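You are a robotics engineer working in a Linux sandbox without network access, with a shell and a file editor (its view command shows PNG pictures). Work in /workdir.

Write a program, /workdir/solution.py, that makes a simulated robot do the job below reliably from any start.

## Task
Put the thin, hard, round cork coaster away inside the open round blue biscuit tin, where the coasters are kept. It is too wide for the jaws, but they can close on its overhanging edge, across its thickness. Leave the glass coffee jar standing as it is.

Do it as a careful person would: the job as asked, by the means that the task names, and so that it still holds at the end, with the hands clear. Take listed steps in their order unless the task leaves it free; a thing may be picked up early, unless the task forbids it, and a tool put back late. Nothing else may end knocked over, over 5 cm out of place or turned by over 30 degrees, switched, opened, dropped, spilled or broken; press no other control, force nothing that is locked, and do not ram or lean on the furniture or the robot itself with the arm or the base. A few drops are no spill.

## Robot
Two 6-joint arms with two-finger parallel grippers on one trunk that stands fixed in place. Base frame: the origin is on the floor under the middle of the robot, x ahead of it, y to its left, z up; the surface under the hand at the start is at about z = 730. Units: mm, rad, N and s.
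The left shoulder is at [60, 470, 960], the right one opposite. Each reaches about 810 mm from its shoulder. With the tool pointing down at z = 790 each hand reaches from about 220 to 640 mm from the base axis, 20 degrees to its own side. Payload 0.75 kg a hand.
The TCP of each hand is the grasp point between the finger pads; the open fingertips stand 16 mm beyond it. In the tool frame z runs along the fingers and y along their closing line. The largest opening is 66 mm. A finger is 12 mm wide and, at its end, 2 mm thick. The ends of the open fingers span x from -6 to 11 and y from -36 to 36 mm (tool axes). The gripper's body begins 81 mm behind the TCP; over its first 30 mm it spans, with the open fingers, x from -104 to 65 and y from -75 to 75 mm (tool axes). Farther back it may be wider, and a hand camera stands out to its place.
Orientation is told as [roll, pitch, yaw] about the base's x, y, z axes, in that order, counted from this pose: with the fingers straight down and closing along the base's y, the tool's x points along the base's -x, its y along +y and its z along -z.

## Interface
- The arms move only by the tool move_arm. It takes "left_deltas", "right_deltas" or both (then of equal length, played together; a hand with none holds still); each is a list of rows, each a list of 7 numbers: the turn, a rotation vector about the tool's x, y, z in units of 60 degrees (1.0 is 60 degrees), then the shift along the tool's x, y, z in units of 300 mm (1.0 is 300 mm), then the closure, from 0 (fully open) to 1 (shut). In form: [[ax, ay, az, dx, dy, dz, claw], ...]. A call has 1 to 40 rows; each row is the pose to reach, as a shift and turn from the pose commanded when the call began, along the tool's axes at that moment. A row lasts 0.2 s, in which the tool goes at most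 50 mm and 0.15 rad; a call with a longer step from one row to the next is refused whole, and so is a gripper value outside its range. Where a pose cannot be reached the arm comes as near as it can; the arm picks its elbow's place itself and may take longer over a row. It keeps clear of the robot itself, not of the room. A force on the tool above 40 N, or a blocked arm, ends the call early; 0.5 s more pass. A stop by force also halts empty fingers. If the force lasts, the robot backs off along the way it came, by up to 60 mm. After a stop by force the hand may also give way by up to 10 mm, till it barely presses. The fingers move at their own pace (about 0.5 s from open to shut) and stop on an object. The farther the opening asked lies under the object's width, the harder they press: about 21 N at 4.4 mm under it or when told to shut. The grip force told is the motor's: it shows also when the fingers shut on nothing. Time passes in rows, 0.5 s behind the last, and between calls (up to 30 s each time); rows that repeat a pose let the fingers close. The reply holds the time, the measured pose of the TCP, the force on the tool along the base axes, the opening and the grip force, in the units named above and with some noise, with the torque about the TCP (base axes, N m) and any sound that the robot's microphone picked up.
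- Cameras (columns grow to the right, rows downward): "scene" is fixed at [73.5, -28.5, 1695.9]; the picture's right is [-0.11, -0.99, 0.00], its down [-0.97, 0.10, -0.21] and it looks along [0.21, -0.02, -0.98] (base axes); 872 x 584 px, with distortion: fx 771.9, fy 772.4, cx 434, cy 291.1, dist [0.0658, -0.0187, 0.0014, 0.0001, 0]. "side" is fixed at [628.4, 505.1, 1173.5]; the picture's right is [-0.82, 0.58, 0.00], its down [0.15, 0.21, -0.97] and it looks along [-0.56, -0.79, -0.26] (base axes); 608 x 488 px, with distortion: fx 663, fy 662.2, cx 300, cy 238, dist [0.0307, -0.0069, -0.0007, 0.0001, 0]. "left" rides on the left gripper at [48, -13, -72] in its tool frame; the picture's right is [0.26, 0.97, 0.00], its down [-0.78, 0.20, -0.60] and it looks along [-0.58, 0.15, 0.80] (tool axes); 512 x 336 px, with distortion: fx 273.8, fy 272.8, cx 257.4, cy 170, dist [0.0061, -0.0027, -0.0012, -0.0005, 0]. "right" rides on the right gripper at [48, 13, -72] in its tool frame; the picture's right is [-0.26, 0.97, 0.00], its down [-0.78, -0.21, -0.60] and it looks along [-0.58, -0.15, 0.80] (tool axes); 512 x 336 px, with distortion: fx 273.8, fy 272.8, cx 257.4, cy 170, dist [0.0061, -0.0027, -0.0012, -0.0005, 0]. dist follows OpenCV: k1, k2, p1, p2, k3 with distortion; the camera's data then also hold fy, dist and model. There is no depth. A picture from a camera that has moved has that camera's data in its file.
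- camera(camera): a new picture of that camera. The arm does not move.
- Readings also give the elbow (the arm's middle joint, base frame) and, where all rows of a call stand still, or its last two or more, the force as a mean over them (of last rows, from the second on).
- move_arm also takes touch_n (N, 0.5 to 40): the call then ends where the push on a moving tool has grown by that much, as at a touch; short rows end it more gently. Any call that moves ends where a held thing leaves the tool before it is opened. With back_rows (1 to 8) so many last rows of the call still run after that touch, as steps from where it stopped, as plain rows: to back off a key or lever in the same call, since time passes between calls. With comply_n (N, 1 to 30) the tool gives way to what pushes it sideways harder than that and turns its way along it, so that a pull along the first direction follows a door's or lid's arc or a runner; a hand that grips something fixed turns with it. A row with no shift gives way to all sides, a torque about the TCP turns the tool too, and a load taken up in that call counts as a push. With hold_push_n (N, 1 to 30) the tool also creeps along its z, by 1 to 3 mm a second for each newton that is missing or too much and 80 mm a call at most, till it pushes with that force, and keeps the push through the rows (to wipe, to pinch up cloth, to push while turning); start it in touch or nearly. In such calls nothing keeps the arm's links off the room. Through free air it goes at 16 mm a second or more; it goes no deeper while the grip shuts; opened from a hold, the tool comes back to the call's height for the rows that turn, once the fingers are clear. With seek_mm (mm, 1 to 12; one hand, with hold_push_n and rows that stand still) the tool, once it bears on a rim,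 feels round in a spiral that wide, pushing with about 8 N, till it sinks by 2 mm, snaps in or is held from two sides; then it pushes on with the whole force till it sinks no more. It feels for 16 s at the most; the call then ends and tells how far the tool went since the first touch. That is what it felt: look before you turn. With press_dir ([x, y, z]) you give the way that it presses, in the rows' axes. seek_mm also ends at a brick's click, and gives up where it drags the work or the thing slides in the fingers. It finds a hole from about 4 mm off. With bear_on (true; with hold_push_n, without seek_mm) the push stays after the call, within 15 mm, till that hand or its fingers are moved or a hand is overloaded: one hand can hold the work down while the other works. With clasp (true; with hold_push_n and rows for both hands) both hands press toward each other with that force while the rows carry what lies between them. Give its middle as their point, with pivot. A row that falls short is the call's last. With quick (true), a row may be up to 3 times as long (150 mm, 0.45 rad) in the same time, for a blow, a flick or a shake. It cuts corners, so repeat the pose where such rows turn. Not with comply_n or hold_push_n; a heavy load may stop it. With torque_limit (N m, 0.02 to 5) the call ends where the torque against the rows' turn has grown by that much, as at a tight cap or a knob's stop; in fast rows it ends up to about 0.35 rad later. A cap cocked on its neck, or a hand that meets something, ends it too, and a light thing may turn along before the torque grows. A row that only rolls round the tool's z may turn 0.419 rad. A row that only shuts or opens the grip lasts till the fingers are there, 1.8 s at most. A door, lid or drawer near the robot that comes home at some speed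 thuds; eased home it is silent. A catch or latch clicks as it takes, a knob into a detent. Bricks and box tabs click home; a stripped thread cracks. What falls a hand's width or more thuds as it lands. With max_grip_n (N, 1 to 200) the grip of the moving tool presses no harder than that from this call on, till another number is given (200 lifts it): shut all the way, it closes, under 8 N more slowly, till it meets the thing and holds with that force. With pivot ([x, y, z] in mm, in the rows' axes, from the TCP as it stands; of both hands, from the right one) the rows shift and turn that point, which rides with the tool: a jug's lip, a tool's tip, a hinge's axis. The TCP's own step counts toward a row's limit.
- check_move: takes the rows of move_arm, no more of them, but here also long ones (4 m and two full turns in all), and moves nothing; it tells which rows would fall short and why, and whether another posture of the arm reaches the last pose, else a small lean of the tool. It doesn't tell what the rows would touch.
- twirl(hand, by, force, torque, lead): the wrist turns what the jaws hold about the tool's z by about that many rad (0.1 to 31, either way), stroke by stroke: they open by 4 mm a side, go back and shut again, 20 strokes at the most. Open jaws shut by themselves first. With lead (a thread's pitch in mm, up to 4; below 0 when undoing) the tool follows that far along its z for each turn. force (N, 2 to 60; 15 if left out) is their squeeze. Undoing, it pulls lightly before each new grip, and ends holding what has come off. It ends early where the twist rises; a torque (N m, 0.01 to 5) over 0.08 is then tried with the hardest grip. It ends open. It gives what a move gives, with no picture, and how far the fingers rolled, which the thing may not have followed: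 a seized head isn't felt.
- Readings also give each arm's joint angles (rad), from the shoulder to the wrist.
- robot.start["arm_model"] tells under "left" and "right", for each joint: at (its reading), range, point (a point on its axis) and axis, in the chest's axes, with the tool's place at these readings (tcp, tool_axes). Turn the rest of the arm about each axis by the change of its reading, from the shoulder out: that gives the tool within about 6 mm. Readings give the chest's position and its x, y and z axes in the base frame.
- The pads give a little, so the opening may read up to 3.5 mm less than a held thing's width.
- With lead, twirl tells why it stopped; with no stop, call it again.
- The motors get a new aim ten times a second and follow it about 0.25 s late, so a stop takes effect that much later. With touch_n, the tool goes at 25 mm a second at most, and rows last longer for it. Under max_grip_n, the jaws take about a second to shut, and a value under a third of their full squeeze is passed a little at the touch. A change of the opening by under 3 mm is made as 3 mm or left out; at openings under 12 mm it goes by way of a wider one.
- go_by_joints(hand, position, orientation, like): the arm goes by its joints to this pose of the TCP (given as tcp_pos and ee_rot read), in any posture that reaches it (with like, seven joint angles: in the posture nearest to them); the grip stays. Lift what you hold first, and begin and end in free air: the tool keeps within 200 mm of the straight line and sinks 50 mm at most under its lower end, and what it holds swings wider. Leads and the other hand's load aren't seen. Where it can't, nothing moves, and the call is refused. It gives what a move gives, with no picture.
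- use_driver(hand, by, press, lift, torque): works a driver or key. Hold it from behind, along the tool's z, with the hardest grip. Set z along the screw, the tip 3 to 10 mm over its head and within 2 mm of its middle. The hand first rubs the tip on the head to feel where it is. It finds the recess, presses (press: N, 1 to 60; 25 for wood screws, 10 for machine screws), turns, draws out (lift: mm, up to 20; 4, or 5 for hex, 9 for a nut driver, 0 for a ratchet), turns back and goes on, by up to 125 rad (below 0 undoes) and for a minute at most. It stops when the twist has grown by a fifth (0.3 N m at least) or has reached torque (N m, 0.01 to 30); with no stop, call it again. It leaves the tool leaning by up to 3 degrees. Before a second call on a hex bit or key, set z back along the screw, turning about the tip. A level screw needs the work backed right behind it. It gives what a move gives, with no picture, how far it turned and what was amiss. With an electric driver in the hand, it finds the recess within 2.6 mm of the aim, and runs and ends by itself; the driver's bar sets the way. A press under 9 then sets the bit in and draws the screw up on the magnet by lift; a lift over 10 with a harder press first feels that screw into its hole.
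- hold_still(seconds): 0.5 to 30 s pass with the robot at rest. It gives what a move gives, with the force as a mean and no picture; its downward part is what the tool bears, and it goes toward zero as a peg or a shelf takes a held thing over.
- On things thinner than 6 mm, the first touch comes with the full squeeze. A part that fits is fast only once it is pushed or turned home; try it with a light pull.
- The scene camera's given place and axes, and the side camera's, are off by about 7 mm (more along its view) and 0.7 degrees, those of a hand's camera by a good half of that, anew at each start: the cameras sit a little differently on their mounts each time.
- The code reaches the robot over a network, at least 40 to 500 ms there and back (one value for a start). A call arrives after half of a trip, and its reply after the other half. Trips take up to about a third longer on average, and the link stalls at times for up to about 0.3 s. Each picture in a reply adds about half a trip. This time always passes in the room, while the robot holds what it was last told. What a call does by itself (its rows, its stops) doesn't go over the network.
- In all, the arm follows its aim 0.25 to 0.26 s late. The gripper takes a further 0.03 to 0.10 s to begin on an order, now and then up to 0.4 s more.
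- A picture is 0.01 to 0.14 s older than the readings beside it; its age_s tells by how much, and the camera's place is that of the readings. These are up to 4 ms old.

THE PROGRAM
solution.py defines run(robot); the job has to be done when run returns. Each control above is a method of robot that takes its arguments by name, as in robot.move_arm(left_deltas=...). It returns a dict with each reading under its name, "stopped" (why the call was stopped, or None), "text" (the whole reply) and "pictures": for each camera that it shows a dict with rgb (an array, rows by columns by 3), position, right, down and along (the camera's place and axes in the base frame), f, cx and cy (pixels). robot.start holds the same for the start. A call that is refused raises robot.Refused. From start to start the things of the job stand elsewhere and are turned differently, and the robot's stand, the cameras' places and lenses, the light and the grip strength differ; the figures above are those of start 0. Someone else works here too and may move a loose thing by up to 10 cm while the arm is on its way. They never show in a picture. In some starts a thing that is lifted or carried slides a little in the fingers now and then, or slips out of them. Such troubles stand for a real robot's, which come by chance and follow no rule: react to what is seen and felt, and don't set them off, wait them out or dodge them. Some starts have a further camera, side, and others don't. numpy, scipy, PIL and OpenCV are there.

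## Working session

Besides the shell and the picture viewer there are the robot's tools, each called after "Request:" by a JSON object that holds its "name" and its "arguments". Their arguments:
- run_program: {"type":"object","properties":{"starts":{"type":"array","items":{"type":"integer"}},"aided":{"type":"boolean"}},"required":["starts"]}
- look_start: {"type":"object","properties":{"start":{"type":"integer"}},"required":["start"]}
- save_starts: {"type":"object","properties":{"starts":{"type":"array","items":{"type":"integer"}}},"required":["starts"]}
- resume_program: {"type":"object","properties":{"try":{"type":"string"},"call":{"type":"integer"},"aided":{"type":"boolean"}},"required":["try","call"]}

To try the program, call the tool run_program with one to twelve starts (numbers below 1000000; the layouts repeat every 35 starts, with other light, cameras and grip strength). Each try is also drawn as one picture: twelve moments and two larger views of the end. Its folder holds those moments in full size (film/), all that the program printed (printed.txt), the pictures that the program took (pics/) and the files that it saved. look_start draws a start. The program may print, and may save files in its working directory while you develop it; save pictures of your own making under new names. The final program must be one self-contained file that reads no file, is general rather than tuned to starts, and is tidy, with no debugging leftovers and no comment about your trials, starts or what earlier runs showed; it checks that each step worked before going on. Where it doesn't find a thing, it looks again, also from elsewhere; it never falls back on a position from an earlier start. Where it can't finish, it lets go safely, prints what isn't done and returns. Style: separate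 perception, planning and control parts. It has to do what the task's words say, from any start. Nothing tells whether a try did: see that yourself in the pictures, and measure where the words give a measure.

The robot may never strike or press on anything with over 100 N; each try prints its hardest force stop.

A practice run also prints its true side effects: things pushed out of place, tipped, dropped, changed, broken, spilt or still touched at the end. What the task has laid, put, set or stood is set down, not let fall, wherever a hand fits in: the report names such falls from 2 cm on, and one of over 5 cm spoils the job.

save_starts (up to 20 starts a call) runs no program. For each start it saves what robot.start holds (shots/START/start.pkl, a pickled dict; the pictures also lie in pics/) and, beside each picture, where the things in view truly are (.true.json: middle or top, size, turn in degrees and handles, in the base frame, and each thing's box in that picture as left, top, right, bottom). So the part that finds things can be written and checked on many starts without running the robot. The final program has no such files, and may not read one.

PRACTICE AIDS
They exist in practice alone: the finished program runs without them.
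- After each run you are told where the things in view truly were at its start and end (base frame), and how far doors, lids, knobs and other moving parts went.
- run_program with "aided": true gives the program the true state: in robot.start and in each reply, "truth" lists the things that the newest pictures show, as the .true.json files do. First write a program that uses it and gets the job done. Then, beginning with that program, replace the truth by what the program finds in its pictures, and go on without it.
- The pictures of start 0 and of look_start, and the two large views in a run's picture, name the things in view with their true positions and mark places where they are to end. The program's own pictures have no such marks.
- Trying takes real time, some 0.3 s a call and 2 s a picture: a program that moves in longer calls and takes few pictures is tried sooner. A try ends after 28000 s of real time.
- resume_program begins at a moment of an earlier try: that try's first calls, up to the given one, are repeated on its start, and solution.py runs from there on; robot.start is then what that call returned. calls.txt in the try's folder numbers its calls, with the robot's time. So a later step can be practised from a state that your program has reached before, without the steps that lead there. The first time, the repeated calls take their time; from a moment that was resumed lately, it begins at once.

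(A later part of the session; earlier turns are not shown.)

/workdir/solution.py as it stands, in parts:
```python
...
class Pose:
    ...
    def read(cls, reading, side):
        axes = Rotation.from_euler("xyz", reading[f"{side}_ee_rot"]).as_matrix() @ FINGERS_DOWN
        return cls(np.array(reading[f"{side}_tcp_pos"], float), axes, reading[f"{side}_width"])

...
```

Request:
{"name": "run_program", "arguments": {"starts": [343902,700650,346542,999743,390722,938558,646175,557051,218158,589347,577991,428104]}}

```text
start 343902: the program ran to its end; ended at 94 s after 57 calls; force stops 0; side effects: none; picture: runs/034_start343902/film.png
truly, at the start (base frame, mm): coaster middle [350.0, -67.0, 899.0], turned -90.0 degrees; biscuit tin middle [306.0, -371.0, 772.0], turned -144.0 degrees; lid middle [350.0, -67.0, 883.0], turned -90.0 degrees; coffee jar middle [350.0, -67.0, 811.0], turned -90.0 degrees; kettle switch middle [676.0, -443.0, 929.0], turned to -0.0 degrees (shut 0.0, open 14.0); kettle lid middle [690.0, -352.0, 924.0], turned to -0.0 degrees (shut 0.0, open 82.0)
truly, at the end (base frame, mm): coaster middle [331.0, -354.0, 737.0], turned -129.0 degrees; biscuit tin middle [306.0, -371.0, 772.0], turned -144.0 degrees; kettle switch middle [676.0, -443.0, 929.0], turned to -0.0 degrees (shut 0.0, open 14.0); kettle lid middle [690.0, -352.0, 924.0], turned to -0.0 degrees (shut 0.0, open 82.0); car leaflet middle [559.0, -752.0, 729.0], its own corners [[696.0, -633.0, 729.0], [401.0, -662.0, 729.0], [422.0, -871.0, 729.0], [717.0, -842.0, 730.0]], 100% lying open
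truly, parts that move: kettle switch turns from 0 (shut) to 14 (open) degrees: -0 at the start, -0 to -0 on the way, -0 at the end; kettle lid turns from 0 (shut) to 82 (open) degrees: -0 at the start, -0 to -0 on the way, -0 at the end
The coaster is in the tin.

start 700650: the program ran to its end; ended at 75 s after 57 calls; force stops 0; side effects: none; picture: runs/034_start700650/film.png
truly, at the start (base frame, mm): coaster middle [350.0, 22.0, 899.0], turned -90.0 degrees; biscuit tin middle [337.0, -237.0, 772.0], turned 143.0 degrees; lid middle [350.0, 22.0, 883.0], turned -90.0 degrees; coffee jar middle [350.0, 22.0, 811.0], turned -90.0 degrees; cup middle [564.0, -75.0, 767.0], turned -86.0 degrees; saucer middle [563.0, -58.0, 741.0], turned -90.0 degrees; kettle switch middle [676.0, -354.0, 929.0], turned to -0.0 degrees (shut 0.0, open 14.0); kettle lid middle [690.0, -264.0, 924.0], turned to -0.0 degrees (shut 0.0, open 82.0); silver sachet middle [537.0, 248.0, 733.0]
truly, at the end (base frame, mm): coaster middle [357.0, -221.0, 737.0], turned -113.0 degrees; biscuit tin middle [337.0, -237.0, 772.0], turned 143.0 degrees; car leaflet middle [559.0, -652.0, 729.0], its own corners [[696.0, -533.0, 729.0], [401.0, -562.0, 729.0], [422.0, -771.0, 729.0], [717.0, -742.0, 730.0]], 100% lying open; kettle switch middle [676.0, -354.0, 929.0], turned to -0.0 degrees (shut 0.0, open 14.0); silver sachet middle [537.0, 248.0, 733.0]; lid middle [350.0, 22.0, 883.0], turned -90.0 degrees
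truly, parts that move: kettle switch turns from 0 (shut) to 14 (open) degrees: -0 at the start, -0 to -0 on the way, -0 at the end; kettle lid turns from 0 (shut) to 82 (open) degrees: -0 at the start, -0 to -0 on the way, -0 at the end
The coaster is in the tin.

start 346542: the program ran to its end; ended at 74 s after 56 calls; force stops 0; side effects: none; picture: runs/034_start346542/film.png
truly, at the start (base frame, mm): coaster middle [400.0, 76.0, 899.0], turned -90.0 degrees; biscuit tin middle [449.0, -282.0, 772.0], turned 73.0 degrees; lid middle [400.0, 76.0, 883.0], turned -90.0 degrees; coffee jar middle [400.0, 76.0, 811.0], turned -90.0 degrees; kettle switch middle [726.0, -300.0, 929.0], turned to -0.0 degrees (shut 0.0, open 14.0); cup middle [614.0, -21.0, 767.0], turned -86.0 degrees; kettle lid middle [740.0, -209.0, 924.0], turned to -0.0 degrees (shut 0.0, open 82.0); saucer middle [613.0, -4.0, 741.0], turned -90.0 degrees; silver sachet middle [587.0, 198.0, 733.0]; electric kettle middle [735.0, -244.0, 831.0], turned -99.0 degrees
truly, at the end (base frame, mm): coaster middle [470.0, -269.0, 737.0], turned -131.0 degrees; biscuit tin middle [449.0, -282.0, 772.0], turned 73.0 degrees; lid middle [400.0, 76.0, 883.0], turned -90.0 degrees; coffee jar middle [400.0, 76.0, 811.0], turned -90.0 degrees; car leaflet middle [609.0, -702.0, 729.0], its own corners [[746.0, -583.0, 729.0], [451.0, -612.0, 729.0], [472.0, -821.0, 729.0], [767.0, -792.0, 730.0]], 100% lying open
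truly, parts that move: kettle switch turns from 0 (shut) to 14 (open) degrees: -0 at the start, -0 to -0 on the way, -0 at the end; kettle lid turns from 0 (shut) to 82 (open) degrees: -0 at the start, -0 to -0 on the way, -0 at the end
The coaster is in the tin.

start 999743: the program ran to its end; ended at 80 s after 59 calls; force stops 0; side effects: none; picture: runs/034_start999743/film.png
truly, at the start (base frame, mm): coaster middle [450.0, 134.0, 899.0], turned -90.0 degrees; biscuit tin middle [383.0, -148.0, 772.0], turned 160.0 degrees; lid middle [450.0, 134.0, 883.0], turned -90.0 degrees; coffee jar middle [450.0, 134.0, 811.0], turned -90.0 degrees; cup middle [664.0, 37.0, 767.0], turned -86.0 degrees; saucer middle [663.0, 54.0, 741.0], turned -90.0 degrees
truly, at the end (base frame, mm): coaster middle [392.0, -136.0, 737.0], turned -108.0 degrees; biscuit tin middle [383.0, -148.0, 772.0], turned 159.0 degrees; lid middle [450.0, 134.0, 883.0], turned -90.0 degrees; coffee jar middle [450.0, 134.0, 811.0], turned -90.0 degrees; orange sachet middle [560.0, -750.0, 732.0]
truly, parts that move: kettle switch turns from 0 (shut) to 14 (open) degrees: -0 at the start, -0 to -0 on the way, -0 at the end; kettle lid turns from 0 (shut) to 82 (open) degrees: -0 at the start, -0 to -0 on the way, -0 at the end
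The coaster is in the tin.

start 390722: the program ran to its end; ended at 90 s after 57 calls; force stops 0; side effects: none; picture: runs/034_start390722/film.png
truly, at the start (base frame, mm): coaster middle [282.0, 130.0, 899.0], turned -90.0 degrees; biscuit tin middle [292.0, -277.0, 772.0], turned 84.0 degrees; lid middle [282.0, 130.0, 883.0], turned -90.0 degrees; coffee jar middle [282.0, 130.0, 811.0], turned -90.0 degrees; cup middle [496.0, 33.0, 767.0], turned -86.0 degrees; kettle switch middle [608.0, -246.0, 929.0], turned to -0.0 degrees (shut 0.0, open 14.0); saucer middle [495.0, 50.0, 741.0], turned -90.0 degrees; kettle lid middle [622.0, -155.0, 924.0], turned to -0.0 degrees (shut 0.0, open 82.0); silver sachet middle [587.0, 198.0, 733.0]; electric kettle middle [617.0, -190.0, 831.0], turned -99.0 degrees; matt spoon middle [730.0, 48.0, 805.0], turned -35.0 degrees; wooden cutlery holder middle [721.0, 60.0, 776.0], turned -91.0 degrees; matt spoon middle [733.0, 55.0, 802.0], turned -41.0 degrees; matt fork middle [738.0, 46.0, 806.0], turned -51.0 degrees
truly, at the end (base frame, mm): coaster middle [315.0, -262.0, 737.0], turned -120.0 degrees; biscuit tin middle [292.0, -277.0, 772.0], turned 84.0 degrees; lid middle [282.0, 130.0, 883.0], turned -90.0 degrees; coffee jar middle [282.0, 130.0, 811.0], turned -90.0 degrees; kettle switch middle [608.0, -246.0, 929.0], turned to -0.0 degrees (shut 0.0, open 14.0)
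truly, parts that move: kettle switch turns from 0 (shut) to 14 (open) degrees: -0 at the start, -0 to -0 on the way, -0 at the end; kettle lid turns from 0 (shut) to 82 (open) degrees: -0 at the start, -0 to -0 on the way, -0 at the end
The coaster is in the tin.

start 938558: the program ran to its end; ended at 74 s after 58 calls; force stops 0; side effects: none; picture: runs/034_start938558/film.png
truly, at the start (base frame, mm): coaster middle [257.0, 180.0, 899.0], turned -90.0 degrees; biscuit tin middle [294.0, -145.0, 772.0], turned -48.0 degrees; lid middle [257.0, 180.0, 883.0], turned -90.0 degrees; kettle lid middle [597.0, -105.0, 924.0], turned to -0.0 degrees (shut 0.0, open 82.0); kettle switch middle [583.0, -196.0, 929.0], turned to -0.0 degrees (shut 0.0, open 14.0); coffee jar middle [257.0, 180.0, 811.0], turned -90.0 degrees; cup middle [471.0, 83.0, 767.0], turned -86.0 degrees; electric kettle middle [592.0, -140.0, 831.0], turned -99.0 degrees; saucer middle [470.0, 100.0, 741.0], turned -90.0 degrees
truly, at the end (base frame, mm): coaster middle [305.0, -124.0, 737.0], turned -118.0 degrees; biscuit tin middle [294.0, -145.0, 772.0], turned -48.0 degrees; lid middle [257.0, 180.0, 883.0], turned -90.0 degrees; coffee jar middle [257.0, 180.0, 811.0], turned -90.0 degrees; car leaflet middle [609.0, -652.0, 729.0], its own corners [[746.0, -533.0, 729.0], [451.0, -562.0, 729.0], [472.0, -771.0, 729.0], [767.0, -742.0, 730.0]], 100% lying open
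truly, parts that move: kettle lid turns from 0 (shut) to 82 (open) degrees: -0 at the start, -0 to -0 on the way, -0 at the end; kettle switch turns from 0 (shut) to 14 (open) degrees: -0 at the start, -0 to -0 on the way, -0 at the end
The coaster is in the tin.

start 646175: the program ran to its end; ended at 82 s after 58 calls; force stops 0; side effects: none; picture: runs/034_start646175/film.png
truly, at the start (base frame, mm): coaster middle [400.0, 94.0, 899.0], turned -90.0 degrees; biscuit tin middle [332.0, -305.0, 772.0], turned 107.0 degrees; lid middle [400.0, 94.0, 883.0], turned -90.0 degrees; coffee jar middle [400.0, 94.0, 811.0], turned -90.0 degrees; cup middle [614.0, -3.0, 767.0], turned -86.0 degrees; saucer middle [613.0, 14.0, 741.0], turned -90.0 degrees; silver sachet middle [587.0, 248.0, 733.0]; kettle switch middle [726.0, -282.0, 929.0], turned to -0.0 degrees (shut 0.0, open 14.0)
truly, at the end (base frame, mm): coaster middle [355.0, -289.0, 737.0], turned -123.0 degrees; biscuit tin middle [332.0, -305.0, 772.0], turned 107.0 degrees; lid middle [400.0, 94.0, 883.0], turned -90.0 degrees; coffee jar middle [400.0, 94.0, 811.0], turned -90.0 degrees; car leaflet middle [609.0, -652.0, 729.0], its own corners [[746.0, -533.0, 729.0], [451.0, -562.0, 729.0], [472.0, -771.0, 729.0], [767.0, -742.0, 730.0]], 100% lying open
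truly, parts that move: kettle switch turns from 0 (shut) to 14 (open) degrees: -0 at the start, -0 to -0 on the way, -0 at the end; kettle lid turns from 0 (shut) to 82 (open) degrees: -0 at the start, -0 to -0 on the way, -0 at the end
The coaster is in the tin.

start 557051: the program ran to its end; ended at 75 s after 56 calls; force stops 0; side effects: none; picture: runs/034_start557051/film.png
truly, at the start (base frame, mm): coaster middle [350.0, 78.0, 899.0], turned -90.0 degrees; biscuit tin middle [428.0, -314.0, 772.0], turned 127.0 degrees; lid middle [350.0, 78.0, 883.0], turned -90.0 degrees; coffee jar middle [350.0, 78.0, 811.0], turned -90.0 degrees; kettle switch middle [676.0, -298.0, 929.0], turned to -0.0 degrees (shut 0.0, open 14.0); kettle lid middle [690.0, -208.0, 924.0], turned to -0.0 degrees (shut 0.0, open 82.0); cup middle [564.0, -19.0, 767.0], turned -86.0 degrees; saucer middle [563.0, -2.0, 741.0], turned -90.0 degrees; electric kettle middle [685.0, -242.0, 831.0], turned -99.0 degrees
truly, at the end (base frame, mm): coaster middle [455.0, -302.0, 737.0], turned -132.0 degrees; biscuit tin middle [428.0, -314.0, 772.0], turned 127.0 degrees; lid middle [350.0, 78.0, 883.0], turned -90.0 degrees; car leaflet middle [559.0, -652.0, 729.0], its own corners [[696.0, -533.0, 729.0], [401.0, -562.0, 729.0], [422.0, -771.0, 729.0], [717.0, -742.0, 730.0]], 100% lying open; coffee jar middle [350.0, 78.0, 811.0], turned -90.0 degrees; silver sachet middle [537.0, 248.0, 733.0]; kettle switch middle [676.0, -298.0, 929.0], turned to -0.0 degrees (shut 0.0, open 14.0)
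truly, parts that move: kettle switch turns from 0 (shut) to 14 (open) degrees: -0 at the start, -0 to -0 on the way, -0 at the end; kettle lid turns from 0 (shut) to 82 (open) degrees: -0 at the start, -0 to -0 on the way, -0 at the end
The coaster is in the tin.

start 218158: the program ran to its end; ended at 81 s after 56 calls; force stops 0; side effects: none; picture: runs/034_start218158/film.png
truly, at the start (base frame, mm): coaster middle [450.0, 134.0, 899.0], turned -90.0 degrees; biscuit tin middle [383.0, -148.0, 772.0], turned 159.0 degrees; lid middle [450.0, 134.0, 883.0], turned -90.0 degrees; coffee jar middle [450.0, 134.0, 811.0], turned -90.0 degrees; cup middle [664.0, 37.0, 767.0], turned -86.0 degrees; saucer middle [663.0, 54.0, 741.0], turned -90.0 degrees
truly, at the end (base frame, mm): coaster middle [397.0, -133.0, 737.0], turned -109.0 degrees; biscuit tin middle [383.0, -148.0, 772.0], turned 159.0 degrees; lid middle [450.0, 134.0, 883.0], turned -90.0 degrees; coffee jar middle [450.0, 134.0, 811.0], turned -90.0 degrees; orange sachet middle [560.0, -750.0, 732.0]
truly, parts that move: kettle lid turns from 0 (shut) to 82 (open) degrees: -0 at the start, -0 to -0 on the way, -0 at the end
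The coaster is in the tin.

start 589347: the program ran to its end; ended at 78 s after 57 calls; force stops 0; side effects: none; picture: runs/034_start589347/film.png
truly, at the start (base frame, mm): coaster middle [282.0, 130.0, 899.0], turned -90.0 degrees; biscuit tin middle [292.0, -277.0, 772.0], turned 84.0 degrees; lid middle [282.0, 130.0, 883.0], turned -90.0 degrees; coffee jar middle [282.0, 130.0, 811.0], turned -90.0 degrees; kettle switch middle [608.0, -246.0, 929.0], turned to -0.0 degrees (shut 0.0, open 14.0); cup middle [496.0, 33.0, 767.0], turned -86.0 degrees; kettle lid middle [622.0, -155.0, 924.0], turned to -0.0 degrees (shut 0.0, open 82.0); saucer middle [495.0, 50.0, 741.0], turned -90.0 degrees; electric kettle middle [617.0, -190.0, 831.0], turned -99.0 degrees; silver sachet middle [587.0, 198.0, 733.0]; matt spoon middle [730.0, 48.0, 805.0], turned -35.0 degrees
truly, at the end (base frame, mm): coaster middle [320.0, -260.0, 737.0], turned -121.0 degrees; biscuit tin middle [292.0, -277.0, 772.0], turned 84.0 degrees; lid middle [282.0, 130.0, 883.0], turned -90.0 degrees; coffee jar middle [282.0, 130.0, 811.0], turned -90.0 degrees; kettle switch middle [608.0, -246.0, 929.0], turned to -0.0 degrees (shut 0.0, open 14.0)
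truly, parts that move: kettle switch turns from 0 (shut) to 14 (open) degrees: -0 at the start, -0 to -0 on the way, -0 at the end; kettle lid turns from 0 (shut) to 82 (open) degrees: -0 at the start, -0 to -0 on the way, -0 at the end
The coaster is in the tin.

start 577991: the program ran to its end; ended at 69 s after 55 calls; force stops 0; side effects: none; picture: runs/034_start577991/film.png
truly, at the start (base frame, mm): coaster middle [270.0, 130.0, 899.0], turned -90.0 degrees; biscuit tin middle [273.0, -87.0, 772.0], turned 152.0 degrees; lid middle [270.0, 130.0, 883.0], turned -90.0 degrees; coffee jar middle [270.0, 130.0, 811.0], turned -90.0 degrees
truly, at the end (base frame, mm): coaster middle [282.0, -57.0, 737.0], turned -102.0 degrees; biscuit tin middle [273.0, -87.0, 772.0], turned 152.0 degrees; lid middle [270.0, 130.0, 883.0], turned -90.0 degrees; coffee jar middle [270.0, 130.0, 811.0], turned -90.0 degrees; car leaflet middle [559.0, -702.0, 729.0], its own corners [[696.0, -583.0, 729.0], [401.0, -612.0, 729.0], [422.0, -821.0, 729.0], [717.0, -792.0, 730.0]], 100% lying open; kettle switch middle [596.0, -246.0, 929.0], turned to -0.0 degrees (shut 0.0, open 14.0)
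truly, parts that move: kettle switch turns from 0 (shut) to 14 (open) degrees: -0 at the start, -0 to -0 on the way, -0 at the end; kettle lid turns from 0 (shut) to 82 (open) degrees: -0 at the start, -0 to -0 on the way, -0 at the end
The coaster is in the tin.

start 428104: the program ran to its end; ended at 79 s after 56 calls; force stops 0; side effects: none; picture: runs/034_start428104/film.png
truly, at the start (base frame, mm): coaster middle [350.0, 34.0, 899.0], turned -90.0 degrees; biscuit tin middle [273.0, -168.0, 772.0], turned 62.0 degrees; lid middle [350.0, 34.0, 883.0], turned -90.0 degrees; coffee jar middle [350.0, 34.0, 811.0], turned -90.0 degrees; kettle switch middle [676.0, -342.0, 929.0], turned to -0.0 degrees (shut 0.0, open 14.0); silver sachet middle [537.0, 198.0, 733.0]; cup middle [564.0, -63.0, 767.0], turned -86.0 degrees; kettle lid middle [690.0, -251.0, 924.0], turned to -0.0 degrees (shut 0.0, open 82.0); saucer middle [563.0, -46.0, 741.0], turned -90.0 degrees; car leaflet middle [559.0, -702.0, 729.0], its own corners [[696.0, -583.0, 729.0], [401.0, -612.0, 729.0], [422.0, -821.0, 729.0], [717.0, -792.0, 730.0]], 100% lying open; electric kettle middle [685.0, -286.0, 831.0], turned -98.0 degrees
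truly, at the end (base frame, mm): coaster middle [285.0, -146.0, 737.0], turned -100.0 degrees; biscuit tin middle [273.0, -168.0, 772.0], turned 62.0 degrees; car leaflet middle [559.0, -702.0, 729.0], its own corners [[696.0, -583.0, 729.0], [401.0, -612.0, 729.0], [422.0, -821.0, 729.0], [717.0, -792.0, 730.0]], 100% lying open; kettle switch middle [676.0, -342.0, 929.0], turned to -0.0 degrees (shut 0.0, open 14.0); lid middle [350.0, 34.0, 883.0], turned -90.0 degrees
truly, parts that move: kettle switch turns from 0 (shut) to 14 (open) degrees: -0 at the start, -0 to -0 on the way, -0 at the end; kettle lid turns from 0 (shut) to 82 (open) degrees: -0 at the start, -0 to -0 on the way, -0 at the end
The coaster is in the tin.
```

```bash
cd /workdir && md5sum solution.py && wc -l solution.py && python3 -c "import ast;ast.parse(open('solution.py').read());print('parses')" && grep -nE "open\(|truth|imwrite|pickle|\.save\(" solution.py; grep -nE "^(import|from) " solution.py
```

```text
c0affc41a13436e0a4c4f59945c6082b  solution.py
953 solution.py
parses
9:from dataclasses import dataclass, field, replace
11:import cv2
12:import numpy as np
13:from scipy.ndimage import map_coordinates, uniform_filter1d
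14:from scipy.spatial.transform import Rotation
```

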